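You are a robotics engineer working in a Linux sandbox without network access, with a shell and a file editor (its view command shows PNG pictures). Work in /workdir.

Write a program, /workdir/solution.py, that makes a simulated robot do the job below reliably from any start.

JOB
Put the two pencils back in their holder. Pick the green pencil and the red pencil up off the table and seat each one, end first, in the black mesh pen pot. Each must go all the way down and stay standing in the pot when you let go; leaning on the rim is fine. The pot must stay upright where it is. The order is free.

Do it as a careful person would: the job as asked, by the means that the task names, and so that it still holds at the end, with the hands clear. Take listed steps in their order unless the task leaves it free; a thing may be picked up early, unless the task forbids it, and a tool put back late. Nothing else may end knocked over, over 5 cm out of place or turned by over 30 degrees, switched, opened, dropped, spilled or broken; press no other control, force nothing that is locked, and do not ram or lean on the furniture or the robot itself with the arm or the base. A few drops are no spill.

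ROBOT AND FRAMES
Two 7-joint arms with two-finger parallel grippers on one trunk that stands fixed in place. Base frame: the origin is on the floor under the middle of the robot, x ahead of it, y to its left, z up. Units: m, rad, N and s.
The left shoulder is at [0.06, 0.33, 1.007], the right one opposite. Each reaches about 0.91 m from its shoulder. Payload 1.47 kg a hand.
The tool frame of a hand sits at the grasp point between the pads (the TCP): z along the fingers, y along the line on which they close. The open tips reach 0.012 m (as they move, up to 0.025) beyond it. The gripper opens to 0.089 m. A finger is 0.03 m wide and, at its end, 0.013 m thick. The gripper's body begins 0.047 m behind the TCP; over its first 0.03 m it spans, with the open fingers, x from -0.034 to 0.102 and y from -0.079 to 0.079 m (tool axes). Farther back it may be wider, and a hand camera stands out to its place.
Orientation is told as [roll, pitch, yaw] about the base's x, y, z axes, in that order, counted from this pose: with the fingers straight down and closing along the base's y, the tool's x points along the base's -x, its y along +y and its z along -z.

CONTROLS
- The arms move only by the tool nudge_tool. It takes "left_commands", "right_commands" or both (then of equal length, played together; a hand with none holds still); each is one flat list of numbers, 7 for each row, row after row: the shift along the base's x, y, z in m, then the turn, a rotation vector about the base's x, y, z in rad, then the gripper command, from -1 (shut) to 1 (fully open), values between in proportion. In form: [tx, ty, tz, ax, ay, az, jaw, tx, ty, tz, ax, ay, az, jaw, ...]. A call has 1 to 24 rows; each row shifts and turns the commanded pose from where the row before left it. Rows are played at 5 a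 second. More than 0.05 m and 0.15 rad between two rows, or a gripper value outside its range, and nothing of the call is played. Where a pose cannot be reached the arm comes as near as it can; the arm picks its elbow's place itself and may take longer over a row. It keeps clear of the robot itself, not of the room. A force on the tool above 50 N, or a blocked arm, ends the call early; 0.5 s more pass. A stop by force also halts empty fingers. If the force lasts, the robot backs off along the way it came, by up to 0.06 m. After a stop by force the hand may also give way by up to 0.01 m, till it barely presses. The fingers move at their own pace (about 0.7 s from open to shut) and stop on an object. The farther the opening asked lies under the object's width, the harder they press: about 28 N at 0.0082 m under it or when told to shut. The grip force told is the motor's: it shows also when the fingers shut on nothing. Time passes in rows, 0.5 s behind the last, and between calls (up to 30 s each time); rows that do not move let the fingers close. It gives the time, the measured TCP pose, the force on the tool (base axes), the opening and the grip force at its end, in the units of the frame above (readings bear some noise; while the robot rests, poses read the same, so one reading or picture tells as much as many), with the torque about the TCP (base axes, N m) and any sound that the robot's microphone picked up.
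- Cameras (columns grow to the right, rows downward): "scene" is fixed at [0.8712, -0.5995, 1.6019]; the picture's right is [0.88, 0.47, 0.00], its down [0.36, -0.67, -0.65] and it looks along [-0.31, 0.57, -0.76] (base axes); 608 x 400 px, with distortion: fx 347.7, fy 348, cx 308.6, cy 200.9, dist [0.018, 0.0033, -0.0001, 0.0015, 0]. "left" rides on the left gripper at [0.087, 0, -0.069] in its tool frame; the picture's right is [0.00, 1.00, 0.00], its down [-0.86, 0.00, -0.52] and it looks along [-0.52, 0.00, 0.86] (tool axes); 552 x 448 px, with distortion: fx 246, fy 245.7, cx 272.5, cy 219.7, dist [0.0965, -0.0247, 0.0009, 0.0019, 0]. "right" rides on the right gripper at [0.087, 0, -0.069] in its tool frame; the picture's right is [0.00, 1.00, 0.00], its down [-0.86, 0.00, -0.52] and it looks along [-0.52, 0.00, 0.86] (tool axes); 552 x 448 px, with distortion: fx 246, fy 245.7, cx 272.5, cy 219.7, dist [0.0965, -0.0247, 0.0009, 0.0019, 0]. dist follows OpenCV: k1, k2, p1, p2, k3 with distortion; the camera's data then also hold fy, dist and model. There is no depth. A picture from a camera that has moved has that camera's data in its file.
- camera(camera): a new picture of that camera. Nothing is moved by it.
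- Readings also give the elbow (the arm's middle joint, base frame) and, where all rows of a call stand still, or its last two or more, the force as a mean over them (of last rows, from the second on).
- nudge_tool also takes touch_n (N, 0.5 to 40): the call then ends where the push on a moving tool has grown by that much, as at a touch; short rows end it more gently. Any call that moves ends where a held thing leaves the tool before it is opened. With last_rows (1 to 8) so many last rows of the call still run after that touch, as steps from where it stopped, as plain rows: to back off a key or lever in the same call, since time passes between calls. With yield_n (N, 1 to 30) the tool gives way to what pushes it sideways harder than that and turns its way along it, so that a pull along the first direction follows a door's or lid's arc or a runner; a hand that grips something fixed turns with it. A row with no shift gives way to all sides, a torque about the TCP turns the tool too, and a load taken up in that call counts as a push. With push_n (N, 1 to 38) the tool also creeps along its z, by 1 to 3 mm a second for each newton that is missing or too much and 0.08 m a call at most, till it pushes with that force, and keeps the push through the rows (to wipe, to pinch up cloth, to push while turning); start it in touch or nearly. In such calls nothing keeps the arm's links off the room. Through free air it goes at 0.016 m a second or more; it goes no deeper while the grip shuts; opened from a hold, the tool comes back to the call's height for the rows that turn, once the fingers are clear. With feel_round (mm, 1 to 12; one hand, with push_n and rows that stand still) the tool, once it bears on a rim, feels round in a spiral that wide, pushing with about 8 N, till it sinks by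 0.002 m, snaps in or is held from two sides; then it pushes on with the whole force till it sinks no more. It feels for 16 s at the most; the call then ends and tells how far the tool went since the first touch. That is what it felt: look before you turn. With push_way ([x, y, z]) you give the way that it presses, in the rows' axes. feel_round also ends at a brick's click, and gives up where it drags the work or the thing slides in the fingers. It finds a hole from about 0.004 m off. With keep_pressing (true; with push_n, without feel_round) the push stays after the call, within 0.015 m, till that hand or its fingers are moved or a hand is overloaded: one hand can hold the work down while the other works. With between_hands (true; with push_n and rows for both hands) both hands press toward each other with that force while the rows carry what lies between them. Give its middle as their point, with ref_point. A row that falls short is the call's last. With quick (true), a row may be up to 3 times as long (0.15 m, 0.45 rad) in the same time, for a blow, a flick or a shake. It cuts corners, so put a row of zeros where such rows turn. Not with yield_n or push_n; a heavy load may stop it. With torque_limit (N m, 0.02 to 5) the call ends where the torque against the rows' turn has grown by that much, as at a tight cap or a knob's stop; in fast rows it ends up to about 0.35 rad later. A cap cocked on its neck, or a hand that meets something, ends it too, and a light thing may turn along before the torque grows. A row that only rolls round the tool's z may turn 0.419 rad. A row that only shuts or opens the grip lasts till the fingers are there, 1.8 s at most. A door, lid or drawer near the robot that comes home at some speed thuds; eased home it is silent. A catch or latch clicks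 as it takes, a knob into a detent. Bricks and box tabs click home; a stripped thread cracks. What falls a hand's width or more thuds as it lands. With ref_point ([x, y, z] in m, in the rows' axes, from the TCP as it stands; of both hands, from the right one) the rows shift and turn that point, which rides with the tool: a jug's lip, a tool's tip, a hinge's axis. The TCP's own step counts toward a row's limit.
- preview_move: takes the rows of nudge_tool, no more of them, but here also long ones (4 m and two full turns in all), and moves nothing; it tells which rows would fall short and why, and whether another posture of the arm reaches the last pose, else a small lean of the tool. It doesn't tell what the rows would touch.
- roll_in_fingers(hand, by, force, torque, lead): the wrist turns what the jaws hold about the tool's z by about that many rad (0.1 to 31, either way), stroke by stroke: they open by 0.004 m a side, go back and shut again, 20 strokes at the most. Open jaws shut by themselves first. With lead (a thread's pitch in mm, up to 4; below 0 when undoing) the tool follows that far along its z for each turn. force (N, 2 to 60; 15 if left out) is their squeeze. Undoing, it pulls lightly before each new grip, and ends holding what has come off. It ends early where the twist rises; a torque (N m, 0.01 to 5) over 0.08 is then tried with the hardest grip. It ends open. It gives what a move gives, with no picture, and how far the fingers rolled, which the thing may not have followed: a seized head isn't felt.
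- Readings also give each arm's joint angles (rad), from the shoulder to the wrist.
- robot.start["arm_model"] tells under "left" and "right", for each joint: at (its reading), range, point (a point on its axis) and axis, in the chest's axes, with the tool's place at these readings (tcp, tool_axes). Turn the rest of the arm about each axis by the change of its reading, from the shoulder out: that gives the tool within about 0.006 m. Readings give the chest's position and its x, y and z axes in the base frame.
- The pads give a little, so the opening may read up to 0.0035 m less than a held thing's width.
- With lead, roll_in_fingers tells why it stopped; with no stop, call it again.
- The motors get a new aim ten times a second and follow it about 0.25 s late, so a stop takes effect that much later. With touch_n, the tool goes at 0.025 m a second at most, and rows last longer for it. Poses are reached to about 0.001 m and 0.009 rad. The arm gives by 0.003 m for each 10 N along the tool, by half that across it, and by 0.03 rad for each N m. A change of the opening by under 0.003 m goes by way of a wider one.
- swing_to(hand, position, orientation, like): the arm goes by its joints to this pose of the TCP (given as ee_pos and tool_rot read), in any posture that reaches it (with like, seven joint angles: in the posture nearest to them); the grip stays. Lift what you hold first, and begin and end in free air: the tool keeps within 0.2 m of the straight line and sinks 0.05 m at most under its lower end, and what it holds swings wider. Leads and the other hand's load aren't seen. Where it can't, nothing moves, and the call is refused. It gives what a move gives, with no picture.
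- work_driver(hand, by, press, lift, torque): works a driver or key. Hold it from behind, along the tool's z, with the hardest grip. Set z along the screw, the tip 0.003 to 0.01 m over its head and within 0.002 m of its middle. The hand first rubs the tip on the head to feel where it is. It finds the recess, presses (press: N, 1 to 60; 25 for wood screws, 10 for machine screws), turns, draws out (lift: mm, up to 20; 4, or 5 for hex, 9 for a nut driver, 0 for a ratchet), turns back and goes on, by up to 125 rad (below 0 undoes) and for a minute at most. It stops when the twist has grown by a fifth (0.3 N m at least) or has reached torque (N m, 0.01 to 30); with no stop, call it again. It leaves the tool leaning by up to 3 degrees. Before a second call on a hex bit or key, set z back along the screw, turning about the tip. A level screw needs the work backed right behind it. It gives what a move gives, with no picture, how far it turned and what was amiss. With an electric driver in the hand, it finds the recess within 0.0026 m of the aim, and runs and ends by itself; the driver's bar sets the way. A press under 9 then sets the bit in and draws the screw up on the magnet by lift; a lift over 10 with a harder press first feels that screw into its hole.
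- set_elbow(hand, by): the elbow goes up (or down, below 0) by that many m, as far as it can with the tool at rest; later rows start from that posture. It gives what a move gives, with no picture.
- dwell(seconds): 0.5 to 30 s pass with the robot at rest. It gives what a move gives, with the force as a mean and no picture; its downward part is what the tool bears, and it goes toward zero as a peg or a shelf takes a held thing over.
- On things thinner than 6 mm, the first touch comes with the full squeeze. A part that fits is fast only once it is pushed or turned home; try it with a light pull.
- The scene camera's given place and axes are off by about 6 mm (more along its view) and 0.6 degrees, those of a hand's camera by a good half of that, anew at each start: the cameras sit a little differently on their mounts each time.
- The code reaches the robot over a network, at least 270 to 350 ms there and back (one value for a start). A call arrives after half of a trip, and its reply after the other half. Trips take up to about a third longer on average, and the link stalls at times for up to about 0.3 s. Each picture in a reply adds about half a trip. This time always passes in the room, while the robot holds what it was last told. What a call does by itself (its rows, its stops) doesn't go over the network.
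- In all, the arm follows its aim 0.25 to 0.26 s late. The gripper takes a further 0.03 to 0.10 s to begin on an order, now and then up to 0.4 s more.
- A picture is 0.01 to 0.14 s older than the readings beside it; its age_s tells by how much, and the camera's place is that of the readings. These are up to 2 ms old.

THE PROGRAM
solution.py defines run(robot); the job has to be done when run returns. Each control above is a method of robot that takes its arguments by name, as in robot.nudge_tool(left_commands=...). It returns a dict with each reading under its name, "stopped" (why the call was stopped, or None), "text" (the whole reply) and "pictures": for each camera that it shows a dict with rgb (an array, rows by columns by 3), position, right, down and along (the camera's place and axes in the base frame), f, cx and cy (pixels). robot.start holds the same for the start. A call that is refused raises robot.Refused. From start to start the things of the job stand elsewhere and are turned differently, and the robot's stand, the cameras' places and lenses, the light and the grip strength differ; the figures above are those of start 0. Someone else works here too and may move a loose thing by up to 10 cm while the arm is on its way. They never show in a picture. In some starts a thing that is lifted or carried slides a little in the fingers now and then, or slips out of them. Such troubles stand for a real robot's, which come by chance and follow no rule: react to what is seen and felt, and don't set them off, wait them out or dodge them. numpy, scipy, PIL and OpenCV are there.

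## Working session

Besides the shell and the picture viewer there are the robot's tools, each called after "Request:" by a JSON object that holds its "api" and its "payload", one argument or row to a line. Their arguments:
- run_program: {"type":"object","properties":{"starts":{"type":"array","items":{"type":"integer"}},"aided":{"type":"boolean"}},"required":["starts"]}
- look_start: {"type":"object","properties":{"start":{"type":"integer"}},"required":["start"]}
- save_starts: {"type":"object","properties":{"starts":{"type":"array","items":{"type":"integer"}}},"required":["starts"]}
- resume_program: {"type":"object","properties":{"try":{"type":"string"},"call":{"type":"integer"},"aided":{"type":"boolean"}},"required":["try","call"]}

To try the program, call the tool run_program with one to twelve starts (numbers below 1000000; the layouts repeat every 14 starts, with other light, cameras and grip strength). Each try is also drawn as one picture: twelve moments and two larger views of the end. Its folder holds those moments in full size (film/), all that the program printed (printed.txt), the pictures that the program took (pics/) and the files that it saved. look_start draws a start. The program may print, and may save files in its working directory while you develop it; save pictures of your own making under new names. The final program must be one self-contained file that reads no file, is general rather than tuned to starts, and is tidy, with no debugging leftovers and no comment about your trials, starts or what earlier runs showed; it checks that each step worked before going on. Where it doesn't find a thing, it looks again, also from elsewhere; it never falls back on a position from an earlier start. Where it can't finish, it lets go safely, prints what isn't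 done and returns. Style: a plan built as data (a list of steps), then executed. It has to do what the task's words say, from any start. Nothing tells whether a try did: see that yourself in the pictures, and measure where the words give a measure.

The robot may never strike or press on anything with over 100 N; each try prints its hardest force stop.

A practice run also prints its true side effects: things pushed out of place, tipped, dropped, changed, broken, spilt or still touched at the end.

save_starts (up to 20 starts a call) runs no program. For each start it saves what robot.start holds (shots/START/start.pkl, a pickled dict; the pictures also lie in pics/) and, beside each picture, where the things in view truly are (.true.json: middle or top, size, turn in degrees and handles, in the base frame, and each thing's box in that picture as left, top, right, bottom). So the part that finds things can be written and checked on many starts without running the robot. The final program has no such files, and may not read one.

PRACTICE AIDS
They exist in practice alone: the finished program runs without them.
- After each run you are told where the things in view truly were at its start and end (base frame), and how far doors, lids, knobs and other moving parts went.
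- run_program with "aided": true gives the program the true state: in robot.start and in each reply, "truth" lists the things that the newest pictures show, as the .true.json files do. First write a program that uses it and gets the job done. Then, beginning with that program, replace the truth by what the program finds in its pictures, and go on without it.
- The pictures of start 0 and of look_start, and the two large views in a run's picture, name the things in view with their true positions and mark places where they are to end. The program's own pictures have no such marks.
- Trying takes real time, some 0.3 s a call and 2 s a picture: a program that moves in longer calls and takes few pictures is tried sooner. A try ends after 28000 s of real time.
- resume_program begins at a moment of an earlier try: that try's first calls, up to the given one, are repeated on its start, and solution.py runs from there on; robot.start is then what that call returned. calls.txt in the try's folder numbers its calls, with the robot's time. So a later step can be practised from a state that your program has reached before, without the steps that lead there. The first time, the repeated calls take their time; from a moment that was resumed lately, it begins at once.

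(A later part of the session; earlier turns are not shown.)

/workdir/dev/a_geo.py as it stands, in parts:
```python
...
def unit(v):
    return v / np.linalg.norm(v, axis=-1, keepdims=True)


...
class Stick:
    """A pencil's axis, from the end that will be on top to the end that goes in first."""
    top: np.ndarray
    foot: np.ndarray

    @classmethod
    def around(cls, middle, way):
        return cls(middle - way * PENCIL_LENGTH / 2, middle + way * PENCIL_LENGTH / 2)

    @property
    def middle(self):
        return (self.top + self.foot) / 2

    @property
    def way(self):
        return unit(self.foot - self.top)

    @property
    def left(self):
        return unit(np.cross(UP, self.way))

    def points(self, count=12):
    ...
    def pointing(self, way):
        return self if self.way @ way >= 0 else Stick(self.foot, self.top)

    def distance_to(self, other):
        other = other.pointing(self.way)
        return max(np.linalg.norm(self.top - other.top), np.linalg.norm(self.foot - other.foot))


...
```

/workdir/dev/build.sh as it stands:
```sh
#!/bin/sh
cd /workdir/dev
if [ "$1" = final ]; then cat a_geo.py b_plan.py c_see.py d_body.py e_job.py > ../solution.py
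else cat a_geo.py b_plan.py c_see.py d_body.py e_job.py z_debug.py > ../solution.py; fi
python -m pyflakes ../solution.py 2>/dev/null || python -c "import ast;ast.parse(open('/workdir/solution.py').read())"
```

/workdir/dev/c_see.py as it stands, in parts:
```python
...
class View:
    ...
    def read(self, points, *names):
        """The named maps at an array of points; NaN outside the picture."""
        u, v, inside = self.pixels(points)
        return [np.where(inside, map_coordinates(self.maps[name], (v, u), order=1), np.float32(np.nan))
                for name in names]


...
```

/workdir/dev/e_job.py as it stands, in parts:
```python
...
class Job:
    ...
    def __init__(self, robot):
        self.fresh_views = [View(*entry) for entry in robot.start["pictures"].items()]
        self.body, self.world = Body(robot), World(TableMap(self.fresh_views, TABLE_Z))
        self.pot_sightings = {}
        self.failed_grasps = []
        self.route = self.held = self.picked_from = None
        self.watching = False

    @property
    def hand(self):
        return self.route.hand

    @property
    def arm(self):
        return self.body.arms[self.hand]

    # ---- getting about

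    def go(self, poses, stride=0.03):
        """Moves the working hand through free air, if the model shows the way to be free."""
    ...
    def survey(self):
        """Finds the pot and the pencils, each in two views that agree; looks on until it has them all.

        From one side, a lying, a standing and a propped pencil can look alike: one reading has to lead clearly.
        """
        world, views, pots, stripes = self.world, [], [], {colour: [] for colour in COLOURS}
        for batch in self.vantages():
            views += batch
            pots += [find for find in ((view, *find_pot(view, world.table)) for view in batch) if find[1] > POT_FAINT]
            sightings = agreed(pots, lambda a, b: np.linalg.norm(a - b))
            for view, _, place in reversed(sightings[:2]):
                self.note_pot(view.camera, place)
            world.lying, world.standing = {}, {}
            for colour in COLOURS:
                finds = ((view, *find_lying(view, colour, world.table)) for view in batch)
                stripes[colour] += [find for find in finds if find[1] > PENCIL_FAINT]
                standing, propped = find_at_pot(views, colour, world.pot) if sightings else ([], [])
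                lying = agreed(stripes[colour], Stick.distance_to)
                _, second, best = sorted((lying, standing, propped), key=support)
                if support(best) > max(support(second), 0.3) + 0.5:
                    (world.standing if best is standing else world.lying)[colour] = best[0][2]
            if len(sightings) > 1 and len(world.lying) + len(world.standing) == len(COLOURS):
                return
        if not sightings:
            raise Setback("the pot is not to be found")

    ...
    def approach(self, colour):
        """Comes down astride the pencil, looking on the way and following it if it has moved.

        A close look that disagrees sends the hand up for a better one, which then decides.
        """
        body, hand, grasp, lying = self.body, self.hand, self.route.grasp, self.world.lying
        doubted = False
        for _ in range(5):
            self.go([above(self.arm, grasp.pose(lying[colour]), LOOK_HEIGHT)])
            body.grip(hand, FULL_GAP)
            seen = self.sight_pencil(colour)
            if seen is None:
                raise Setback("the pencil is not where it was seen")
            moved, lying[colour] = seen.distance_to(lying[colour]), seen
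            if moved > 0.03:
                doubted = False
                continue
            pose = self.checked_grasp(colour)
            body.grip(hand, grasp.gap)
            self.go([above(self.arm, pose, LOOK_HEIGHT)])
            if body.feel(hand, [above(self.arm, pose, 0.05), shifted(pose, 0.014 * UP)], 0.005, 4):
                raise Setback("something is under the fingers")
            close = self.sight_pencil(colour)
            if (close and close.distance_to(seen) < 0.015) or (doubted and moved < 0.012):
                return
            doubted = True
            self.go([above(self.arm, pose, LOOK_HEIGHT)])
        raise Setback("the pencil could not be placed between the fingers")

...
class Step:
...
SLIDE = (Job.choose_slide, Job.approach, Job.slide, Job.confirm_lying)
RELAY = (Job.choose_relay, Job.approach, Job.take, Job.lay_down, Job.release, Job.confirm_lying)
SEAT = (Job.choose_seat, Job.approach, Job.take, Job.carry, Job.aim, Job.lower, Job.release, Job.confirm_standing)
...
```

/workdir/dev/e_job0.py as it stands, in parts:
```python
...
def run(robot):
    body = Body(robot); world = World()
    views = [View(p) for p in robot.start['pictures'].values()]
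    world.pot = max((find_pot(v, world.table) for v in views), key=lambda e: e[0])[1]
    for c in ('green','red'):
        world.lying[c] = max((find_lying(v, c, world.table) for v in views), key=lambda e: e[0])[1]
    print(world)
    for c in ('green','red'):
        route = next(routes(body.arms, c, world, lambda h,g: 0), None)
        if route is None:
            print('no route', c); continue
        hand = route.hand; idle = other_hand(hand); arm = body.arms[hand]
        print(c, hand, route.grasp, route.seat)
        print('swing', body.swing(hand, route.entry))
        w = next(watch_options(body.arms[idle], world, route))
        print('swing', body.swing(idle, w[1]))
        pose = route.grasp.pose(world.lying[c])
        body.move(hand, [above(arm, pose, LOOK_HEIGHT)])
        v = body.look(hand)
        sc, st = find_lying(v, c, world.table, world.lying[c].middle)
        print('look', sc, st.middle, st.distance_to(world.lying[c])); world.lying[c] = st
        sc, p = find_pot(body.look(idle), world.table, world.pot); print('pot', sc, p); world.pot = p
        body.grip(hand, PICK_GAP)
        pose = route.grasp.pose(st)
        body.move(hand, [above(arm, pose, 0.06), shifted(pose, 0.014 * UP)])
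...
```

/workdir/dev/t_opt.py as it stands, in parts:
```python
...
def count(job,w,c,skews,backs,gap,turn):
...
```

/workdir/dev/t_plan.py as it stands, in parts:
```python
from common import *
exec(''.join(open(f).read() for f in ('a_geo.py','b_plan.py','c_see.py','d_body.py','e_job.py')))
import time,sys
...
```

```bash
cd /workdir; cat dev/c_see.py dev/d_body.py
```

```text
# ---------------------------------------------------------------- seeing

CELL = 0.002
TABLE_MIDDLE, TABLE_SPAN = np.array([0.72, 0.0]), (0.36, 0.78)
TABLE_AXES = np.eye(3)[:2]
POT_FAINT, PENCIL_FAINT, AT_POT_FAINT = 0.18, 0.33, 0.25    # lower scores are not believed


def disc(diameter):
    size = int(diameter / CELL) | 1
    return cv2.getStructuringElement(cv2.MORPH_ELLIPSE, (size, size))


def sheet(middle, axes, span):
    """A grid of points on a plane."""
    a, b = (np.arange(-int(half / CELL), int(half / CELL) + 1) * CELL for half in span)
    return middle + a[:, None, None] * axes[0] + b[None, :, None] * axes[1]


class View:
    """One picture, as maps of brightness and tint that can be read at points in the room."""

    def __init__(self, camera, picture):
        self.camera, self.picture = camera, picture
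        self.eye = np.array(picture["position"])
        self.axes = np.array([picture["right"], picture["down"], picture["along"]])
        logs = np.log(cv2.GaussianBlur(picture["rgb"].astype(np.float32), (0, 0), 0.6) + 10)
        light, warm, yellow = logs.mean(2), logs[..., 0] - logs[..., 1], logs[..., 1] - logs[..., 2]
        bright = light > np.median(light)
        grey = bright & (warm + yellow < np.median((warm + yellow)[bright]))
        warm, yellow = warm - np.median(warm[grey]), yellow - np.median(yellow[grey])
        self.maps = {"light": light - np.median(light[grey]), "warm": warm, "yellow": yellow,
                     "green": np.maximum(0.06 - warm + np.minimum(yellow, 0), 0),
                     "red": 0.6 * np.maximum(0.06 + warm - np.maximum(yellow, 0), 0)}

    def pixels(self, points):
        """Columns, rows, and which of the points are in the picture."""
        x, y, depth = np.moveaxis((points - self.eye) @ self.axes.T, -1, 0)
        x, y = x / np.maximum(depth, 1e-3), y / np.maximum(depth, 1e-3)
        k1, k2, p1, p2, k3 = self.picture.get("dist", np.zeros(5))
        r2 = x * x + y * y
        bend = 1 + r2 * (k1 + r2 * (k2 + r2 * k3))
        u = self.picture["f"] * (x * bend + 2 * p1 * x * y + p2 * (r2 + 2 * x * x)) + self.picture["cx"]
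        v = (self.picture.get("fy", self.picture["f"]) * (y * bend + p1 * (r2 + 2 * y * y) + 2 * p2 * x * y)
             + self.picture["cy"])
        rows, columns = self.maps["light"].shape
        inside = (depth > 0.02) & (r2 < 2.2) & (u >= 0) & (u <= columns - 1) & (v >= 0) & (v <= rows - 1)
        return np.where(inside, u, 0), np.where(inside, v, 0), inside

    def read(self, points, *names):
        """The named maps at an array of points; NaN outside the picture."""
        u, v, inside = self.pixels(points)
        return [np.where(inside, map_coordinates(self.maps[name], (v, u), order=1), np.float32(np.nan))
                for name in names]


@functools.cache
def stripe_kernel(angle):
    """Rewards paint on a pencil's barrel; punishes paint beside it and beyond its ends."""
    half = int(0.125 / (2 * CELL))
    a, b = np.mgrid[-half:half + 1, -half:half + 1] * 2 * CELL
    along, across = np.abs(a * np.cos(angle) + b * np.sin(angle)), np.abs(b * np.cos(angle) - a * np.sin(angle))
    line = np.clip(1.2 - across / (2 * CELL), 0, 1)
    barrel = line * (along < PAINT_LENGTH / 2)
    beyond = line * (along > 0.098) * (along < 0.123)
    beside = 1.0 * (np.abs(across - 0.014) < 0.003) * (along < PAINT_LENGTH / 2)
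    return (barrel / barrel.sum() - 0.5 * beyond / beyond.sum() - beside / beside.sum()).astype(np.float32)


def find_stripe(view, colour, middle, axes, span):
    """The most pencil-like stripe of a colour on a plane: (score from 0 to 1, stick)."""
    grid = sheet(middle, axes, span)
    tint = np.nan_to_num(view.read(grid, colour)[0], nan=9.0)
    paint = np.clip((cv2.morphologyEx(tint, cv2.MORPH_TOPHAT, disc(0.026)) - 0.04) / 0.14, 0, 1) * (tint < 9)
    paint = cv2.blur(paint, (2, 2))[::2, ::2].copy()
    angles = np.arange(48) * np.pi / 48
    scores = np.array([cv2.filter2D(paint, -1, stripe_kernel(angle), borderType=cv2.BORDER_CONSTANT)
                       for angle in angles])
    turn, row, column = np.unravel_index(scores.argmax(), scores.shape)
    stick = Stick.around(grid[2 * row, 2 * column], level(angles[turn])[:2] @ axes)
    return float(scores.max()), refine_stripe(view, colour, stick, np.cross(*axes))


def refine_stripe(view, colour, stick, normal):
    """Centres a stick on the paint, then slides it to where the paint ends; hidden parts do not count."""
    for _ in range(2):
        side = np.cross(normal, stick.way)
        grid = sheet(stick.middle, (stick.way, side), (0.16, 0.0161))
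        along, across = (grid[:, 0] - stick.middle) @ stick.way, (grid[0] - stick.middle) @ side
        tint, light = view.read(grid, colour, "light")
        flanks = np.maximum(tint[:, :2].mean(1), tint[:, -2:].mean(1))
        paint = np.nan_to_num(np.clip(tint - flanks[:, None] - 0.03, 0, None))
        strength = paint.sum(1)
        barrel = np.abs(along) < PAINT_LENGTH / 2
        usual = np.percentile(strength[barrel], 75) + 1e-6
        painted = np.clip(strength / usual, 0, 1)
        rows = barrel & (painted > 0.4)
        if rows.sum() < 12:
            return stick
        centres = (paint @ across)[rows] / strength[rows]
        weights = np.ones(len(centres))
        for _ in range(4):
            slope, offset = np.polyfit(along[rows], centres, 1, w=weights)
            weights = 1 / np.hypot(1, (centres - offset - slope * along[rows]) / 0.0007)
        middle = np.abs(across) < 0.005
        beside = np.maximum(light[:, :2].mean(1), light[:, -2:].mean(1))
        glare = light[:, middle].max(1) > beside + 0.15
        bare = (light[:, middle].mean(1) > np.nanmedian(beside[rows]) - 0.45) & ~glare
        votes = np.where(bare, 2 * painted - 1, painted)
        fit = np.convolve(votes, np.ones(int(PAINT_LENGTH / CELL) | 1), "same")
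        slide = along[fit >= fit.max() - 0.5].mean()
        stick = Stick.around(stick.middle + slide * stick.way + (offset + slope * slide) * side,
                             unit(stick.way + slope * side))
    return stick


def find_lying(view, colour, table):
    """A pencil that lies anywhere on the table: (score, stick)."""
    return find_stripe(view, colour, np.append(TABLE_MIDDLE, table + PENCIL_RADIUS), TABLE_AXES, TABLE_SPAN)


def find_again(view, colour, before):
    """A pencil near where it was seen before, or None."""
    score, stick = find_stripe(view, colour, before.middle, np.array([before.way, before.left]), (0.22, 0.22))
    return stick if score > PENCIL_FAINT and np.linalg.norm(stick.middle - before.middle) < 0.14 else None


def find_pot(view, table, near=None, reach=0.14):
    """The pot, by its dark rim above its dark base: (score from 0 to 1, middle of its base)."""
    middle, span = (TABLE_MIDDLE, TABLE_SPAN) if near is None else (near[:2], (reach, reach))
    pad = int(0.05 / CELL)
    grid = sheet(np.append(middle, table), TABLE_AXES, np.add(span, pad * CELL))
    rim, = view.read(grid + (POT_HEIGHT - 0.0048) * UP, "light")
    base, = view.read(grid + 0.004 * UP, "light")
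    rows, columns = rim.shape[0] - 2 * pad, rim.shape[1] - 2 * pad

    def ring(image, radius, angle):
        i, j = pad + np.rint(radius * level(angle)[:2] / CELL).astype(int)
        return image[i:i + rows, j:j + columns]

    angles = np.arange(32) * np.pi / 16
    rim_score, base_score = np.zeros((2, rows, columns), np.float32)
    for angle in angles:
        beside = np.minimum(ring(rim, 0.046, angle), ring(rim, 0.031, angle))
        rim_score += np.nan_to_num(np.tanh((beside - ring(rim, 0.0385, angle)) / 0.25))
        base_score += np.nan_to_num(np.tanh((ring(base, 0.047, angle) - ring(base, 0.037, angle)) / 0.35))
    scores = cv2.GaussianBlur(np.sqrt(np.maximum(rim_score, 0) * np.maximum(base_score, 0)), (0, 0), 0.8)
    place = np.unravel_index(scores.argmax(), scores.shape)
    return float(scores[place]) / len(angles), grid[pad + place[0], pad + place[1]]


def find_held(view, colour, pose, held):
    """How a held pencil has turned between the pads: (score, stick in the tool frame)."""
    axes = np.array([pose[:3, 0], pose[:3, 2]])
    score, seen = find_stripe(view, colour, held.moved(pose).middle, axes, (0.17, 0.17))
    seen = seen.moved(np.linalg.inv(pose)).pointing(held.way)
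    pads = (TIP_REACH - PENCIL_RADIUS) * UP
    gripped = seen.top + seen.way * ((pads - seen.top) @ seen.way)
    middle = gripped + seen.way * ((held.middle - pads) @ held.way)
    return score * (np.linalg.norm(gripped - pads) < 0.025), Stick.around(middle, seen.way)


@functools.cache
def rests_at_pot():
    """The ways for a pencil to stand in the pot, and to be propped on it (leaning from outside, or across the rim).

    Each is an array of feet, from the middle of the pot's base, and an array of directions from there.
    """
    def spots(inner, outer, step, height):
        x, y = np.mgrid[-outer:outer:step, -outer:outer:step].reshape(2, -1)
        return np.column_stack([x, y, np.full(len(x), height)])[(np.hypot(x, y) >= inner) & (np.hypot(x, y) < outer)]

    def pairs(feet, props):
        return np.repeat(feet, len(props), 0), np.tile(props, (len(feet), 1))

    room, on_rim = POT_RADIUS - PENCIL_RADIUS, POT_HEIGHT + PENCIL_RADIUS
    feet, props = pairs(spots(0, room, 0.0042, POT_FLOOR), spots(0, room, 0.0042, POT_HEIGHT))
    standing = feet, unit(props - feet)
    rim = np.array([POT_RADIUS * level(angle) + on_rim * UP for angle in np.arange(48) * np.pi / 24])
    feet, props = pairs(np.vstack([spots(0.06, 0.18, 0.007, PENCIL_RADIUS), spots(0.045, 0.13, 0.007, on_rim)]), rim)
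    ways, near_side = unit(props - feet), ((feet - props) * props)[:, :2].sum(1) > 0
    balanced = np.linalg.norm((feet + ways * PENCIL_LENGTH / 2)[:, :2], axis=1) < POT_RADIUS + 0.005
    holds = np.where(feet[:, 2] < POT_HEIGHT, near_side, balanced & ~near_side)
    holds &= np.linalg.norm(props - feet, axis=1) < PENCIL_LENGTH
    return standing, (feet[holds], ways[holds])


def find_at_pot(views, colour, pot):
    """The finds (view, score, stick) for a pencil standing in the pot, and those for one propped on it."""
    painted, readings = [], []
    for view in views:
        score, seen = find_pot(view, pot[2], pot, 0.04)
        if score > POT_FAINT:
            size = int(0.024 * view.picture["f"] / np.linalg.norm(pot - view.eye)) | 1
            ridge = cv2.morphologyEx(view.maps[colour], cv2.MORPH_TOPHAT,
                                     cv2.getStructuringElement(cv2.MORPH_ELLIPSE, (size, size)))
            view.maps["paint"] = cv2.GaussianBlur(np.clip((ridge - 0.04) / 0.14, 0, 1), (0, 0), size / 12)
            painted.append((view, seen))
    if len(painted) < 2:
        return [], []
    weights = np.linspace(0.5, 1.5, 14) / 14
    for feet, ways in rests_at_pot():
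        points = feet + np.linspace(0.025, 0.15, 14)[:, None, None] * ways
        scores = []
        for view, seen in painted:
            sideways = np.linalg.norm(np.cross(ways, unit(seen + points[7] - view.eye)), axis=1)
            scores.append(np.minimum(sideways / 0.6, 1) * (weights @ np.nan_to_num(view.read(seen + points, "paint")[0])))
        scores = np.array(scores)
        best = (np.sort(scores, 0)[-2] + 0.5 * scores.sum(0)).argmax()
        stick = Stick(pot + feet[best] + PENCIL_LENGTH * ways[best], pot + feet[best])
        readings.append([(view, score, stick) for (view, _), score in zip(painted, scores[:, best])
                         if score > AT_POT_FAINT])
    return readings


class TableMap:
    """Where the table is bare: some view shows it pale and grey there, and none shows another colour."""

    def __init__(self, views, table):
        self.grid = sheet(np.append(TABLE_MIDDLE, table), TABLE_AXES, (TABLE_SPAN[0], 0.56))
        pale, coloured = np.zeros((2,) + self.grid.shape[:2], bool)
        for view in views:
            light, warm, yellow = view.read(self.grid, "light", "warm", "yellow")
            grey = np.hypot(warm, yellow) < 0.2
            pale |= grey & (light > -0.7)
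            coloured |= ~grey & (light > -1.3)
        bare = cv2.medianBlur((pale & ~coloured).astype(np.uint8), 19)
        front = np.argmax(bare[:, np.abs(self.grid[0, :, 1]) < 0.4].mean(1) > 0.8)
        bare[:front] = 0
        self.front_edge = self.grid[front, 0, 0]
        self.room = CELL * cv2.distanceTransform(np.pad(bare, 1), cv2.DIST_L2, 5)[1:-1, 1:-1]

    def room_at(self, points):
        """How far points are from the nearest edge or clutter."""
        cells = np.rint((points - self.grid[0, 0])[..., :2] / CELL).astype(int)
        return self.room[tuple(np.moveaxis(np.clip(cells, 0, np.array(self.room.shape) - 1), -1, 0))]

    def free_places(self, arms, colour, world):
        """Where a pencil can lie, clear of all else: (cost, stick); near the arm that is nearer the pot is best."""
        shoulder = min((arm.shoulder for arm in arms.values()), key=lambda point: np.linalg.norm(point - world.pot))
        places = []
        for x, y, turn in itertools.product(self.front_edge + np.arange(0.06, 0.24, 0.04),
                                            np.arange(-6, 7) * 0.07, np.arange(8) * np.pi / 4):
            stick = Stick.around(np.array([x, y, world.table + PENCIL_RADIUS]), level(turn))
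            gaps = [self.room_at(stick.points()).min(), world.pot_gap(stick.balls()) - 0.03]
            gaps += [gap_between(stick.balls(), other.balls()) for name, other in world.lying.items() if name != colour]
            if min(gaps) > 0.04:
                reach = np.linalg.norm((stick.middle - shoulder)[:2])
                places.append((20 * max(reach - 0.68, 0) + 15 * max(0.09 - min(gaps), 0), stick))
        return places


def agreed(finds, apart):
    """Of finds given as (view, score, thing), those that agree on the best supported one, the surest first."""
    def weight(find):
        view, score, _ = find
        return score / max(np.linalg.norm(view.eye - np.append(TABLE_MIDDLE, TABLE_Z)), 0.6) ** 2

    groups = [[other for other in finds if apart(other[2], find[2]) < 0.05] for find in finds]
    return sorted(max(groups, key=lambda group: sum(map(weight, group)), default=[]), key=weight, reverse=True)


def support(finds):
    """How well finds (view, score, stick) vouch for a pencil; views that all look the same way cannot."""
    sights = [unit(stick.middle - view.eye) for view, _, stick in finds]
    if all(a @ b > np.cos(0.4) for a, b in itertools.combinations(sights, 2)):
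        return 0.0
    return sum(score for _, score, _ in finds)


# ---------------------------------------------------------------- moving

class Setback(Exception):
    """A step did not work."""


def other_hand(hand):
    return HANDS[1 - HANDS.index(hand)]


class Body:
    """The robot's controls in terms of poses, with its newest readings."""

    def __init__(self, robot):
        self.robot, self.now = robot, robot.start
        self.arms = {hand: Arm(robot.start, hand) for hand in HANDS}
        self.asked_gap = dict.fromkeys(HANDS, FULL_GAP)

    def pose(self, hand):
        axes = Rotation.from_euler("xyz", self.now[f"{hand}_tool_rot"]).as_matrix() @ DOWN_AXES
        return frame(axes, self.now[f"{hand}_ee_pos"])

    def joints(self, hand):
        return np.array(self.now[f"{hand}_joint angles"])

    def gap(self, hand):
        return self.now[f"{hand}_finger_gap"]

    def holds(self, hand):
        return self.asked_gap[hand] == 0 and PENCIL_RADIUS < self.gap(hand) < 2.5 * PENCIL_RADIUS

    def balls(self, hand):
        return self.arms[hand].balls(self.joints(hand)[None], FULL_GAP)[0]

    def look(self, camera):
        return View(camera, self.robot.camera(camera=camera)["pictures"][camera])

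    def is_at(self, hand, pose, slack):
        here = self.pose(hand)
        return (np.linalg.norm(here[:3, 3] - pose[:3, 3]) < slack
                and np.linalg.norm(turn_between(here, pose)) < 8 * slack)

    def rows(self, hand, way):
        jaw = np.full(len(way) - 1, 2 * self.asked_gap[hand] / FULL_GAP - 1)
        return np.column_stack([np.diff(way[:, :3, 3], axis=0), turn_between(way[:-1], way[1:]), jaw])

    def play(self, hand, poses, stride, **options):
        """Goes through the poses; returns why the hand was stopped, or None."""
        rows = self.rows(hand, densify([self.pose(hand), *poses], stride, 0.14))
        for part in np.array_split(rows, (len(rows) + 23) // 24):
            self.now = self.robot.nudge_tool(**{f"{hand}_commands": part.ravel().tolist()}, **options)
            if self.now["stopped"]:
                return self.now["stopped"]
        return None

    def move(self, hand, poses, stride=0.03):
        """Goes through the poses in free air."""
        stopped = self.play(hand, poses, stride)
        if stopped or not self.is_at(hand, poses[-1], 0.008):
            raise Setback(stopped or f"the {hand} hand did not get where it was sent")

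    def feel(self, hand, poses, stride, push):
        """Goes slowly through the poses; returns whether the hand was stopped on the way."""
        return bool(self.play(hand, poses, stride, touch_n=push))

    def grip(self, hand, gap):
        if gap != self.asked_gap[hand]:
            self.asked_gap[hand] = gap
            for _ in range(3):
                if not self.play(hand, [self.pose(hand)] * 3, 1.0) and self.gap(hand) > gap - 0.005:
                    return
            raise Setback(f"the {hand} fingers did not move as asked")

    def can_follow(self, hand, poses):
        """Asks the robot whether its arm would follow the poses from where it is."""
        picks = np.unique(np.linspace(0, len(poses) - 1, 24).round().astype(int))
        rows = self.rows(hand, np.array([self.pose(hand), *np.array(poses)[picks]]))
        reply = self.robot.preview_move(**{f"{hand}_commands": rows.ravel().tolist()})
        return "fall short" not in reply["text"]

    def swing(self, hand, joints, world):
        """Goes to a posture by the joints, if that way is free; returns whether the arm is there."""
        arm = self.arms[hand]
        if np.abs(joints - self.joints(hand)).max() < 0.05:
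            return True
        balls = arm.balls(np.linspace(self.joints(hand), joints, 30), FULL_GAP)
        gaps = np.minimum(world.berth(balls), gap_between(balls, self.balls(other_hand(hand))))
        if gaps.min() < min(0.02, gaps[0] - 0.002):
            return False
        pose = arm.chain(joints[None])[2][0]
        angles = Rotation.from_matrix(pose[:3, :3] @ DOWN_AXES).as_euler("xyz")
        try:
            self.now = self.robot.swing_to(hand=hand, position=pose[:3, 3].tolist(),
                                           orientation=angles.tolist(), like=joints.tolist())
        except self.robot.Refused:
            return False
        return not self.now["stopped"] and self.is_at(hand, pose, 0.015)
```

```bash
cd /workdir; cat dev/z_debug.py; cat dev/t_survey.py; cat dev/t_avg.py; cat dev/brief.py; ls runs | tail -15
```

```text
# ---- development wrapper
import pickle as _pickle
_run = run
import builtins as _b
_lines = []
def print(*a, **k):
    _lines.append(' '.join(str(x) for x in a))
    if _lines[-1].startswith(('Not done', 'Done')): _b.print(_lines[-1][:130])
class _Spy:
    def __init__(self, robot):
        self._r = robot; self.start = robot.start; self.Refused = robot.Refused; self.n = 0; self.log = []; self.last = None
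    def __getattr__(self, name):
        f = getattr(self._r, name)
        def call(**k):
            self.n += 1
            try: r = f(**k)
            except self._r.Refused as e:
                print(f'   [{self.n}] {name} REFUSED', e); self.n -= 1; raise
            tr = [o for o in r.get('truth', []) if o['name'] in ('pencil', 'pen pot')]
            if name == 'camera':
                print(f'   [{self.n}] camera', k['camera'], [(o['name'][-3:], o['centre'], o['yaw'], o['tilt']) for o in tr])
                p = r['pictures'][k['camera']]
                self.log.append(dict(n=self.n, camera=k['camera'], truth=tr, now=self.last, position=np.array(p['position'])))
            elif name == 'preview_move': print(f'   [{self.n}] preview', r['text'])
            else:
                h = k.get('hand') or ('left' if 'left_commands' in k else 'right')
                self.last = {a: b for a, b in r.items() if a not in ('pictures', 'text', 'truth')}
                extra = {a: b for a, b in r.items() if not a.startswith(('left', 'right', 'chest')) and not a.startswith('stopped') and a not in ('pictures', 'text', 'truth', 'time')}
                print(f'   [{self.n}] t={r["time"]} {name} {h} rows={len(k.get(h+"_commands", []))//7}', r[h + '_ee_pos'], 'gap', r[h + '_finger_gap'], r[h + '_finger_force'], 'F', r[h+'_force'], 'q', np.round(r[h + '_joint angles'], 2), (r['stopped'] or '')[:110], extra or '')
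            return r
        return call
def _wrap(name, fmt):
    f = globals()[name]
    def g(*a, **k):
        r = f(*a, **k); print('      ' + name, fmt(a, r)); return r
    globals()[name] = g
_wrap('find_lying', lambda a, r: f'{a[0].camera} {a[1]} {r[0]:.2f} {r[1].middle[:2]} {np.degrees(bearing(r[1].way)):.0f}')
_wrap('find_pot', lambda a, r: f'{a[0].camera} {r[0]:.2f} {r[1][:2]}')
_wrap('find_held', lambda a, r: f'{r[0]:.2f} off {r[1].distance_to(a[3]):.4f} mid {r[1].middle} prior {a[3].middle}')
_wrap('find_at_pot', lambda a, r: a[1] + ''.join(f' | {n} {np.round([f[1] for f in x],2)} {x[0][2].middle if x else ""}' for n, x in zip(('standing', 'propped'), r)))
_wrap('find_again', lambda a, r: f'{a[0].camera} {a[1]} ' + (f'{r.middle} {np.degrees(bearing(r.way)):.0f}' if r else 'None'))
_begin = Job.begin
def _b2(self, route):
    if route: print('      route', route.hand, route.grasp, route.goal)
    return _begin(self, route)
Job.begin = _b2
def run(robot):
    np.set_printoptions(precision=4, suppress=True, linewidth=200)
    spy = _Spy(robot)
    try: _run(spy)
    except Exception:
        import traceback; print(traceback.format_exc()); _b.print(traceback.format_exc()[-400:])
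    finally:
        _pickle.dump(spy.log, open('log.pkl', 'wb')); open('debug.txt', 'w').write('\n'.join(_lines) + '\n')
from t_plan import *
import glob,re
# replays every three-view survey batch of earlier runs and compares the decision with the truth
def batches(d):
    log=pickle.load(open(d+'/log.pkl','rb')); fs=sorted(f for f in glob.glob(d+'/pics/*.png') if '/000_' not in f)
    pics=[loadpic(f) for f in fs]; out=[]; j=0; P=[]
    for e in log:
        for k in range(j,len(fs)):
            if e['camera'] in fs[k] and np.abs(pics[k]['position']-e['position']).max()<2e-4: P.append(pics[k]); j=k+1; break
        else: P.append(None)
    for i in range(len(log)-2):
        if [e['camera'] for e in log[i:i+3]]==['left','right','scene'] and all(p is not None for p in P[i:i+3]): out.append((log[i+2],[View(e['camera'],p) for e,p in zip(log[i:i+3],P[i:i+3])]))
    return out
import collections; C=collections.Counter()
for d in sorted(sum((glob.glob('/workdir/runs/'+g) for g in sys.argv[1:]),[])):
    for e,views in batches(d):
        T=[o for o in e['truth'] if o['name']=='pencil']; pot=[o for o in e['truth'] if o['name']=='pen pot']
        if len(T)<2 or not pot: continue
        pot=np.array(pot[0]['centre'][:2]+[.76])
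        for c,o in zip(COLOURS,T):
            z=o['centre'][2]; true='lying' if z<.77 else 'standing' if .83<z<.85 else 'propped'
            ly=agreed([f for f in ((v,*find_lying(v,c,.76)) for v in views) if f[1]>PENCIL_FAINT],Stick.distance_to)
            st,pr=find_at_pot(views,c,pot); S=dict(lying=support(ly),standing=support(st),propped=support(pr)); k=sorted(S,key=S.get)
            got=k[2] if S[k[2]]>max(S[k[1]],.3)+.5 else 'undecided'; C[true,got]+=1
            if got!=true: print(d[-11:],e['n'],c,true,{a:round(float(b),2) for a,b in S.items()},flush=True)
print(C)
import re,glob,numpy as np
E={'best':[],'mean':[],'wmean':[],'again':[],'scene':[]}
for d in sorted(glob.glob('/workdir/runs/0*')):
    if int(d.split('/')[-1][:3]) not in (8,9,10,13,14,15,19): continue
    L=open(d+'/debug.txt').read().split('\n'); T=None; F={'green':[],'red':[]}
    def flush():
        for i,c in enumerate(F):
            if T and T[i][2]<.77:
                f=[x for x in F[c] if x[1]>.33 and np.linalg.norm(x[2]-T[i][:2])<.05]
                if len(f)>1:
                    w=np.array([x[1]*(0.36 if x[0]=='scene' else 1) for x in f]); P=np.array([x[2] for x in f])
                    E['best'].append(P[w.argmax()]-T[i][:2]); E['mean'].append(P.mean(0)-T[i][:2]); E['wmean'].append(w@P/w.sum()-T[i][:2])
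                    E['scene']+=[x[2]-T[i][:2] for x in f if x[0]=='scene']
            F[c]=[]
    for l in L:
        if ' camera ' in l:
            flush(); t=re.findall(r"'cil', (\[[^]]*\])",l); T=[np.array(eval(x)) for x in t] if len(t)==2 else None
        m=re.match(r'\s+find_lying (\w+) (\w+) ([\d.]+) \[([^]]*)\]',l)
        if m: F[m[2]].append((m[1],float(m[3]),np.array(m[4].split(),float)))
        m=re.match(r'\s+find_again (\w+) (\w+) \[([^]]*)\]',l)
        if m and T: E['again'].append(np.array(m[3].split(),float)[:2]-T[m[2]=='red'][:2])
for k,v in E.items():
    v=np.array(v); n=np.linalg.norm(v,axis=1); print(k,len(v),v.mean(0).round(4),np.percentile(n,[50,90,99,100]).round(4))
import sys,re,glob,os
ROUTES=os.environ.get('R')
for d in sys.argv[1:]:
  for dd in sorted(glob.glob(f'/workdir/runs/{d}')):
    print('==',dd); prev=[]
    L=open(dd+'/debug.txt').read().split('\n')
    for i,l in enumerate(L):
        if l.startswith('      route') and ROUTES: print(re.sub(r'np.float64|array|\s\s+|way=[^)]*\), |(?<=\.\d\d)\d+|route|Grasp|=','',l)[:120])
        if l.startswith(('Setback','Not done','Traceback')):
            st=[x for x in L[:i] if 'pencil: ' in x][-1:] 
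            mv=[x for x in L[:i] if re.match(r'   \[\d+\] t=',x)][-1:]
            cam=[x for x in L[:i] if 'camera' in x and x.count("'cil'")==2][-1:]; cam2=[x for x in L[i:] if 'camera' in x and x.count("'cil'")==2][:1]
            why='DROP' if ('left the tool' in l or 'not in the fingers' in l) else l[9:70]
            after=re.findall(r"'cil', (\[[^]]*\])",cam2[0]) if cam2 else None
            print('  !',st[0].replace('pencil: ','') if st else '',why,re.sub(r' t=.*rows=\d+| gap.*','',mv[0][3:]) if mv else '','->',after and st and after[st[0].startswith('red')])
            for c in (cam+cam2 if ROUTES else []): print('       ',re.sub(r"['(),]|cil|pot",'',c[c.index('[('):]))
017_start71
018_start56
018_start58
019_start77
019_start78
019_start79
019_start80
019_start81
019_start82
019_start83
019_start84
019_start85
019_start86
019_start87
019_start88
```

```bash
cd /workdir/dev; mkdir -p old/v019 && cp a_geo.py b_plan.py c_see.py d_body.py e_job.py old/v019/
python - <<'E'
import re
def sub(f,a,b):
    s=open(f).read(); assert s.count(a)==1,(f,a,s.count(a)); open(f,'w').write(s.replace(a,b))
sub('a_geo.py','''    @property
    def middle(self):
        return (self.top + self.foot) / 2
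''','''    @classmethod
    def mean(cls, sticks):
        ways = [stick.pointing(sticks[0].way).way for stick in sticks]
        return cls.around(np.mean([stick.middle for stick in sticks], 0), unit(np.mean(ways, 0)))

    @property
    def middle(self):
        return (self.top + self.foot) / 2
''')
sub('e_job.py','''        self.pot_sightings = {}
        self.failed_grasps = []
''','''        self.pot_sightings = {}     # by camera
        self.close_sightings = {}   # by colour, of pencils not touched since
        self.failed_grasps = []
''')
sub('e_job.py','''                    (world.standing if best is standing else world.lying)[colour] = best[0][2]
''','''                    stick = Stick.mean([stick for _, _, stick in best])
                    close = self.close_sightings.get(colour, stick)
                    stick = close if close.distance_to(stick) < 0.04 else stick
                    (world.standing if best is standing else world.lying)[colour] = stick
''')
sub('e_job.py','''            moved, lying[colour] = seen.distance_to(lying[colour]), seen
''','''            moved = seen.distance_to(lying[colour])
            lying[colour] = self.close_sightings[colour] = seen
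''')
sub('e_job.py','''            if (close and close.distance_to(seen) < 0.015) or (doubted and moved < 0.012):
                return
''','''            if (close and close.distance_to(seen) < 0.015) or (doubted and moved < 0.012):
                del self.close_sightings[colour]
                return
''')
E
awk 'length>120{print FILENAME": "FNR": "length}' a_geo.py b_plan.py c_see.py d_body.py e_job.py; grep -n "Setback\|route\|find_again\|find_lying" ../runs/019_start86/debug.txt | cut -c1-230 | head -70
```

```text
c_see.py: 209: 122
e_job.py: 428: 121
4:      find_lying scene green 0.94 [0.8858 0.117 ] 15
5:      find_lying right green 0.31 [0.9606 0.3149] 22
6:      find_lying left green 0.80 [0.8647 0.1198] 16
11:      find_lying scene red 0.78 [ 0.8463 -0.2868] 134
12:      find_lying right red 0.80 [ 0.964 -0.776] 176
13:      find_lying left red 0.23 [0.9024 0.4079] 169
26:      find_lying left green 0.65 [0.8579 0.1171] 16
27:      find_lying right green 0.28 [0.8655 0.1139] 16
28:      find_lying scene green 0.93 [0.8858 0.1169] 15
36:      find_lying left red 0.73 [ 0.8194 -0.2821] 134
37:      find_lying right red 0.55 [ 0.8251 -0.2767] 134
38:      find_lying scene red 0.77 [ 0.8463 -0.2868] 134
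47:      route left Grasp(way=array([0.9635, 0.2678, 0.    ]), tilt=0.5, flip=1, back=0.04, skew=0.0, depth=0.0) Seat(heading=np.float64(-1.3497000903901029), lean=0.25, aside=0.0)
55:      find_again left green [0.8799 0.12   0.764 ] 16
62:      find_again left green [0.8801 0.1194 0.764 ] 16
72:Setback: stopped in row 1 (left hand): the held thing left the tool; the commanded pose is now the measured one
84:      find_lying left green 0.67 [0.8514 0.114 ] 16
85:      find_lying right green 0.34 [0.855  0.1094] 16
86:      find_lying scene green 0.96 [0.8798 0.1131] 16
91:      find_lying left red 0.73 [ 0.818  -0.2806] 134
92:      find_lying right red 0.51 [ 0.8272 -0.2788] 134
93:      find_lying scene red 0.77 [ 0.8463 -0.2868] 134
99:      route left Grasp(way=array([0.9618, 0.2736, 0.    ]), tilt=0.35, flip=1, back=0.027, skew=0.0, depth=0.0) Seat(heading=np.float64(-1.3490381537844751), lean=0.25, aside=0.0)
108:      find_again left green [0.8745 0.1167 0.764 ] 16
109:Setback: the chosen grasp no longer fits
120:      find_lying left green 0.68 [0.8514 0.1139] 16
121:      find_lying right green 0.39 [0.8564 0.1101] 16
122:      find_lying scene green 0.96 [0.8798 0.1131] 16
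127:      find_lying left red 0.71 [ 0.8193 -0.2821] 134
128:      find_lying right red 0.50 [ 0.8148 -0.2657] 134
129:      find_lying scene red 0.77 [ 0.8463 -0.2868] 134
135:      route left Grasp(way=array([0.9618, 0.2738, 0.    ]), tilt=0.5, flip=1, back=0.04, skew=0.0, depth=0.0) Seat(heading=np.float64(-1.3490381537844751), lean=0.25, aside=0.0)
143:      find_again left green [0.8736 0.1163 0.764 ] 16
150:      find_again left green [0.8738 0.1155 0.764 ] 16
160:Setback: stopped in row 10 (left hand): the held thing left the tool; the commanded pose is now the measured one
172:      find_lying left green 0.79 [0.7976 0.075 ] 28
173:      find_lying right green 0.24 [0.8163 0.0763] 29
174:      find_lying scene green 0.89 [0.8325 0.078 ] 28
179:      find_lying left red 0.72 [ 0.8186 -0.2814] 134
180:      find_lying right red 0.50 [ 0.8148 -0.2658] 134
181:      find_lying scene red 0.76 [ 0.847  -0.2876] 134
187:      route left Grasp(way=array([0.8792, 0.4764, 0.    ]), tilt=0.7, flip=1, back=0.14, skew=0.0, depth=0.0) Rest(place=Stick(top=array([0.732, 0.194, 0.764]), foot=array([0.732, 0.366, 0.764])))
195:      find_again left green [0.8259 0.0815 0.764 ] 29
196:Setback: the chosen grasp no longer fits
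206:      find_lying left green 0.81 [0.7991 0.0763] 29
207:      find_lying right green 0.24 [0.8133 0.0747] 28
208:      find_lying scene green 0.89 [0.8325 0.078 ] 28
213:      find_lying left red 0.74 [ 0.818  -0.2805] 134
214:      find_lying right red 0.52 [ 0.8149 -0.2661] 134
215:      find_lying scene red 0.77 [ 0.8463 -0.2868] 134
221:      route left Grasp(way=array([0.8782, 0.4783, 0.    ]), tilt=0.5, flip=1, back=0.14, skew=-0.66, depth=0.0) Rest(place=Stick(top=array([0.732, 0.194, 0.764]), foot=array([0.732, 0.366, 0.764])))
229:      find_again left green [0.8287 0.0784 0.764 ] 29
230:Setback: the chosen grasp no longer fits
240:      find_lying left green 0.81 [0.7983 0.0758] 28
241:      find_lying right green 0.25 [0.8159 0.076 ] 28
242:      find_lying scene green 0.89 [0.8325 0.078 ] 28
247:      find_lying left red 0.73 [ 0.8194 -0.282 ] 134
248:      find_lying right red 0.50 [ 0.8149 -0.2657] 134
249:      find_lying scene red 0.76 [ 0.8463 -0.2868] 134
255:      route left Grasp(way=array([0.8789, 0.477 , 0.    ]), tilt=0.7, flip=1, back=0.14, skew=0.0, depth=0.0) Rest(place=Stick(top=array([0.732, 0.194, 0.764]), foot=array([0.732, 0.366, 0.764])))
263:      find_again left green [0.8267 0.0821 0.764 ] 29
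264:Setback: the chosen grasp no longer fits
274:      find_lying left green 0.80 [0.7975 0.0751] 29
275:      find_lying right green 0.29 [0.8177 0.077 ] 28
276:      find_lying scene green 0.89 [0.8325 0.0781] 28
281:      find_lying left red 0.71 [ 0.8187 -0.2813] 134
282:      find_lying right red 0.51 [ 0.8274 -0.2786] 134
283:      find_lying scene red 0.77 [ 0.847  -0.2875] 134
289:      route left Grasp(way=array([0.8787, 0.4774, 0.    ]), tilt=0.7, flip=-1, back=0.14, skew=0.0, depth=0.0) Rest(place=Stick(top=array([0.732, 0.194, 0.764]), foot=array([0.732, 0.366, 0.764])))
297:      find_again left green [0.8111 0.0749 0.764 ] -152
```

```bash
cd /workdir/dev
python - <<'E'
def sub(f,a,b):
    s=open(f).read(); assert s.count(a)==1,(f,a,s.count(a)); open(f,'w').write(s.replace(a,b))
sub('c_see.py','''            scores.append(np.minimum(sideways / 0.6, 1) * (weights @ np.nan_to_num(view.read(seen + points, "paint")[0])))
''','''            paint, = view.read(seen + points, "paint")
            scores.append(np.minimum(sideways / 0.6, 1) * (weights @ np.nan_to_num(paint)))
''')
sub('e_job.py','''        if route:
            actions = SLIDE if isinstance(route.grasp, Press) else RELAY + SEAT if isinstance(route.goal, Rest) else SEAT
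            plan += [Step(action, colour) for action in actions]
''','''        if route is None:
            continue
        if isinstance(route.grasp, Press):
            actions = SLIDE
        else:
            actions = RELAY + SEAT if isinstance(route.goal, Rest) else SEAT
        plan += [Step(action, colour) for action in actions]
''')
E
./build.sh; awk 'length>120{print FILENAME": "FNR": "length}' a_geo.py b_plan.py c_see.py d_body.py e_job.py
```

```text
(no output)
```

Request:
{"api": "run_program", "payload": {
  "starts": [86,89,90,91],
  "aided": true
}}

```text
start 86: the program ran to its end; ended at 558 s after 222 calls; force stops 0; side effects: none; picture: runs/020_start86/film.png
truly, at the start (base frame, m): pencil middle [0.869, 0.117, 0.764], turned 16.0 degrees; pen pot middle [0.676, 0.02, 0.809], turned 20.0 degrees; pencil middle [0.827, -0.281, 0.764], turned -46.0 degrees
truly, at the end (base frame, m): pencil middle [0.692, 0.015, 0.836], turned -6.0 degrees; pen pot middle [0.676, 0.02, 0.809], turned 20.0 degrees; pencil middle [0.694, 0.026, 0.837], turned -11.0 degrees
truly, parts that move: corner rounder lever turns from 0 (shut) to 16 (open) degrees: -0 at the start, -0 to -0 on the way, -0 at the end; corner rounder punch slides from 0 (shut) to 7 (open) mm: -0 at the start, -0 to -0 on the way, -0 at the end; finished flipbook cover turns from 0 (shut) to 160 (open) degrees: -0 at the start, -0 to -0 on the way, -0 at the end; punch pliers handle turns from 0 (shut) to 19 (open) degrees: -0 at the start, -0 to -0 on the way, -0 at the end; closure flap turns from 0 (shut) to 178 (open) degrees: 163 at the start, 163 to 163 on the way, 163 at the end; finished flipbook flap turns from -8 (shut) to 150 (open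) degrees: -0 at the start, -0 to -0 on the way, -0 at the end; white flipbook page turns from 0 (shut) to 125 (open) degrees: -0 at the start, -0 to -0 on the way, -0 at the end; brown flipbook page turns from 0 (shut) to 125 (open) degrees: -0 at the start, -0 to -0 on the way, -0 at the end
Done: both pencils stand in the pot.

start 89: the program ran to its end; ended at 182 s after 81 calls; force stops 0; side effects: none; picture: runs/020_start89/film.png
truly, at the start (base frame, m): pencil middle [0.711, 0.044, 0.764], turned -178.0 degrees; pen pot middle [0.681, -0.048, 0.809], turned -154.0 degrees; pencil middle [0.58, -0.066, 0.764], turned -87.0 degrees
truly, at the end (base frame, m): pencil middle [0.695, -0.04, 0.836], turned 22.0 degrees; pen pot middle [0.681, -0.048, 0.809], turned -154.0 degrees; pencil middle [0.699, -0.049, 0.837], turned 25.0 degrees
truly, parts that move: corner rounder lever turns from 0 (shut) to 16 (open) degrees: -0 at the start, -0 to -0 on the way, -0 at the end; corner rounder punch slides from 0 (shut) to 7 (open) mm: -0 at the start, -0 to -0 on the way, -0 at the end; punch pliers handle turns from 0 (shut) to 19 (open) degrees: -0 at the start, -0 to -0 on the way, -0 at the end; finished flipbook cover turns from 0 (shut) to 160 (open) degrees: -0 at the start, -0 to -0 on the way, -0 at the end
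Done: both pencils stand in the pot.

start 90: the program ran to its end; ended at 262 s after 108 calls; force stops 0; side effects: none; picture: runs/020_start90/film.png
truly, at the start (base frame, m): pencil middle [0.798, 0.051, 0.764], turned -49.0 degrees; pen pot middle [0.815, -0.165, 0.809], turned -41.0 degrees; pencil middle [0.686, -0.3, 0.764], turned 87.0 degrees
truly, at the end (base frame, m): pencil middle [0.831, -0.157, 0.836], turned 9.0 degrees; pen pot middle [0.815, -0.165, 0.809], turned -41.0 degrees; pencil middle [0.831, -0.165, 0.836], turned 9.0 degrees
truly, parts that move: corner rounder lever turns from 0 (shut) to 16 (open) degrees: -0 at the start, -0 to -0 on the way, -0 at the end; punch pliers handle turns from 0 (shut) to 19 (open) degrees: -0 at the start, -0 to -0 on the way, -0 at the end; finished flipbook cover turns from 0 (shut) to 160 (open) degrees: -0 at the start, -0 to -0 on the way, -0 at the end; finished flipbook flap turns from -8 (shut) to 150 (open) degrees: -0 at the start, -0 to -0 on the way, -0 at the end
Done: both pencils stand in the pot.

start 91: the program ran to its end; ended at 223 s after 91 calls; force stops 0; side effects: none; picture: runs/020_start91/film.png
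truly, at the start (base frame, m): pencil middle [0.828, 0.205, 0.764], turned 54.0 degrees; pen pot middle [0.677, -0.076, 0.809], turned 87.0 degrees; pencil middle [0.816, -0.319, 0.764], turned 133.0 degrees
truly, at the end (base frame, m): pencil middle [0.694, -0.076, 0.836], turned -153.0 degrees; pen pot middle [0.677, -0.076, 0.809], turned 87.0 degrees; pencil middle [0.691, -0.069, 0.836], turned 26.0 degrees
truly, parts that move: punch pliers handle turns from 0 (shut) to 19 (open) degrees: -0 at the start, -0 to -0 on the way, -0 at the end; finished flipbook cover turns from 0 (shut) to 160 (open) degrees: -0 at the start, -0 to -0 on the way, -0 at the end; finished flipbook flap turns from -8 (shut) to 150 (open) degrees: -0 at the start, -0 to -0 on the way, -0 at the end; closure flap turns from 0 (shut) to 178 (open) degrees: 163 at the start, 163 to 163 on the way, 163 at the end; white flipbook page turns from 0 (shut) to 125 (open) degrees: -0 at the start, -0 to -0 on the way, -0 at the end; corner rounder lever turns from 0 (shut) to 16 (open) degrees: -0 at the start, -0 to -0 on the way, -0 at the end; corner rounder punch slides from 0 (shut) to 7 (open) mm: -0 at the start, -0 to -0 on the way, -0 at the end
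Done: both pencils stand in the pot.
```

```bash
cd /workdir/dev; R=1 python brief.py '020_*' | cut -c1-200
```

```text
== /workdir/runs/020_start86
 left (tilt0.5, flip1, back0.02, skew0.0, depth0.0) Seat(heading(-1.34), lean0.25, aside0.0)
  ! green carry DROP [23] [0.6693, 0.0208, 1.0435] -> [0.735, 0.011, 0.764]
        [ [0.867 0.118 0.809] 15.0 2  [0.676 0.02 0.809] 20.0 0  [0.827 -0.281 0.764] -46.0 0]
        [ [0.735 0.011 0.764] 58.0 18  [0.676 0.02 0.809] 20.0 0  [0.827 -0.281 0.764] -46.0 0]
 left (tilt0.5, flip-1, back0.02, skew0.66, depth0.0) Seat(heading(0.41), lean0.25, aside0.0)
 right (tilt0.35, flip-1, back0.04, skew0.0, depth0.0) Seat(heading(0.52), lean0.1, aside0.01)
  ! red carry DROP [84] [0.7521, -0.1407, 0.9335] -> [0.796, -0.199, 0.764]
        [ [0.692 0.02 0.836] 2.0 82  [0.676 0.02 0.809] 20.0 0  [0.824 -0.282 0.808] -46.0 0]
        [ [0.692 0.02 0.836] 2.0 82  [0.676 0.02 0.809] 20.0 0  [0.796 -0.199 0.764] -65.0 54]
 right (tilt0.5, flip-1, back0.04, skew0.33, depth0.0) Seat(heading(-0.13), lean0.2, aside0.01)
  ! red carry DROP [126] [0.7385, -0.0466, 1.0025] -> [0.789, -0.107, 0.764]
        [ [0.692 0.02 0.836] 2.0 82  [0.676 0.02 0.809] 20.0 0  [0.804 -0.194 0.808] -48.0 76]
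        [ [0.692 0.02 0.836] 2.0 82  [0.676 0.02 0.809] 20.0 0  [0.789 -0.107 0.764] -82.0 108]
 right (tilt0.7, flip1, back0.04, skew-0.33, depth0.0) Seat(heading(-0.13), lean0.2, aside0.01)
  ! red take DROP [151] [0.794, -0.1643, 0.8329] -> [0.803, -0.108, 0.764]
        [ [0.692 0.02 0.836] 2.0 82  [0.676 0.02 0.809] 20.0 0  [0.789 -0.107 0.764] -82.0 108]
        [ [0.692 0.02 0.836] 2.0 82  [0.676 0.02 0.809] 20.0 0  [0.803 -0.108 0.764] -101.0 144]
 right (tilt0.5, flip-1, back0.02, skew0.0, depth0.0) Seat(heading(-0.13), lean0.2, aside0.01)
  ! red approach the way is out of reach [172] [0.7809, -0.1716, 0.8999] -> [0.869, -0.177, 0.764]
        [ [0.692 0.02 0.836] 2.0 82  [0.676 0.02 0.809] 20.0 0  [0.869 -0.177 0.764] -90.0 126]
        [ [0.692 0.02 0.836] 2.0 82  [0.676 0.02 0.809] 20.0 0  [0.869 -0.177 0.764] -90.0 126]
 right (tilt0.9, flip1, back0.04, skew-0.66, depth0.0) Seat(heading(0.08), lean0.2, aside0.01)
== /workdir/runs/020_start89
 right (tilt0.2, flip-1, back0.02, skew0.0, depth0.0) Seat(heading(0.42), lean0.25, aside0.0)
 right (tilt0.0, flip-1, back0.04, skew0.0, depth0.0) Seat(heading(0.43), lean0.2, aside-0.01)
== /workdir/runs/020_start90
 right (tilt0.0, flip-1, back0.04, skew0.0, depth0.0) Seat(heading(0.21), lean0.25, aside0.0)
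 left (tilt0.35, flip-1, back0.04, skew0.0, depth0.0) Rest(placeStick(top([0.67, 0.01, 0.76]), foot([ 0.67, -0.15,0.76])
 right (tilt0.0, flip-1, back0.04, skew0.0, depth0.0) Seat(heading(0.21), lean0.1, aside0.01)
== /workdir/runs/020_start91
 right (tilt0.2, flip-1, back0.04, skew0.0, depth0.0) Seat(heading(0.38), lean0.25, aside0.0)
 left (tilt0.7, flip1, back0.02, skew0.0, depth0.0) Seat(heading(0.08), lean0.1, aside-0.01)
```

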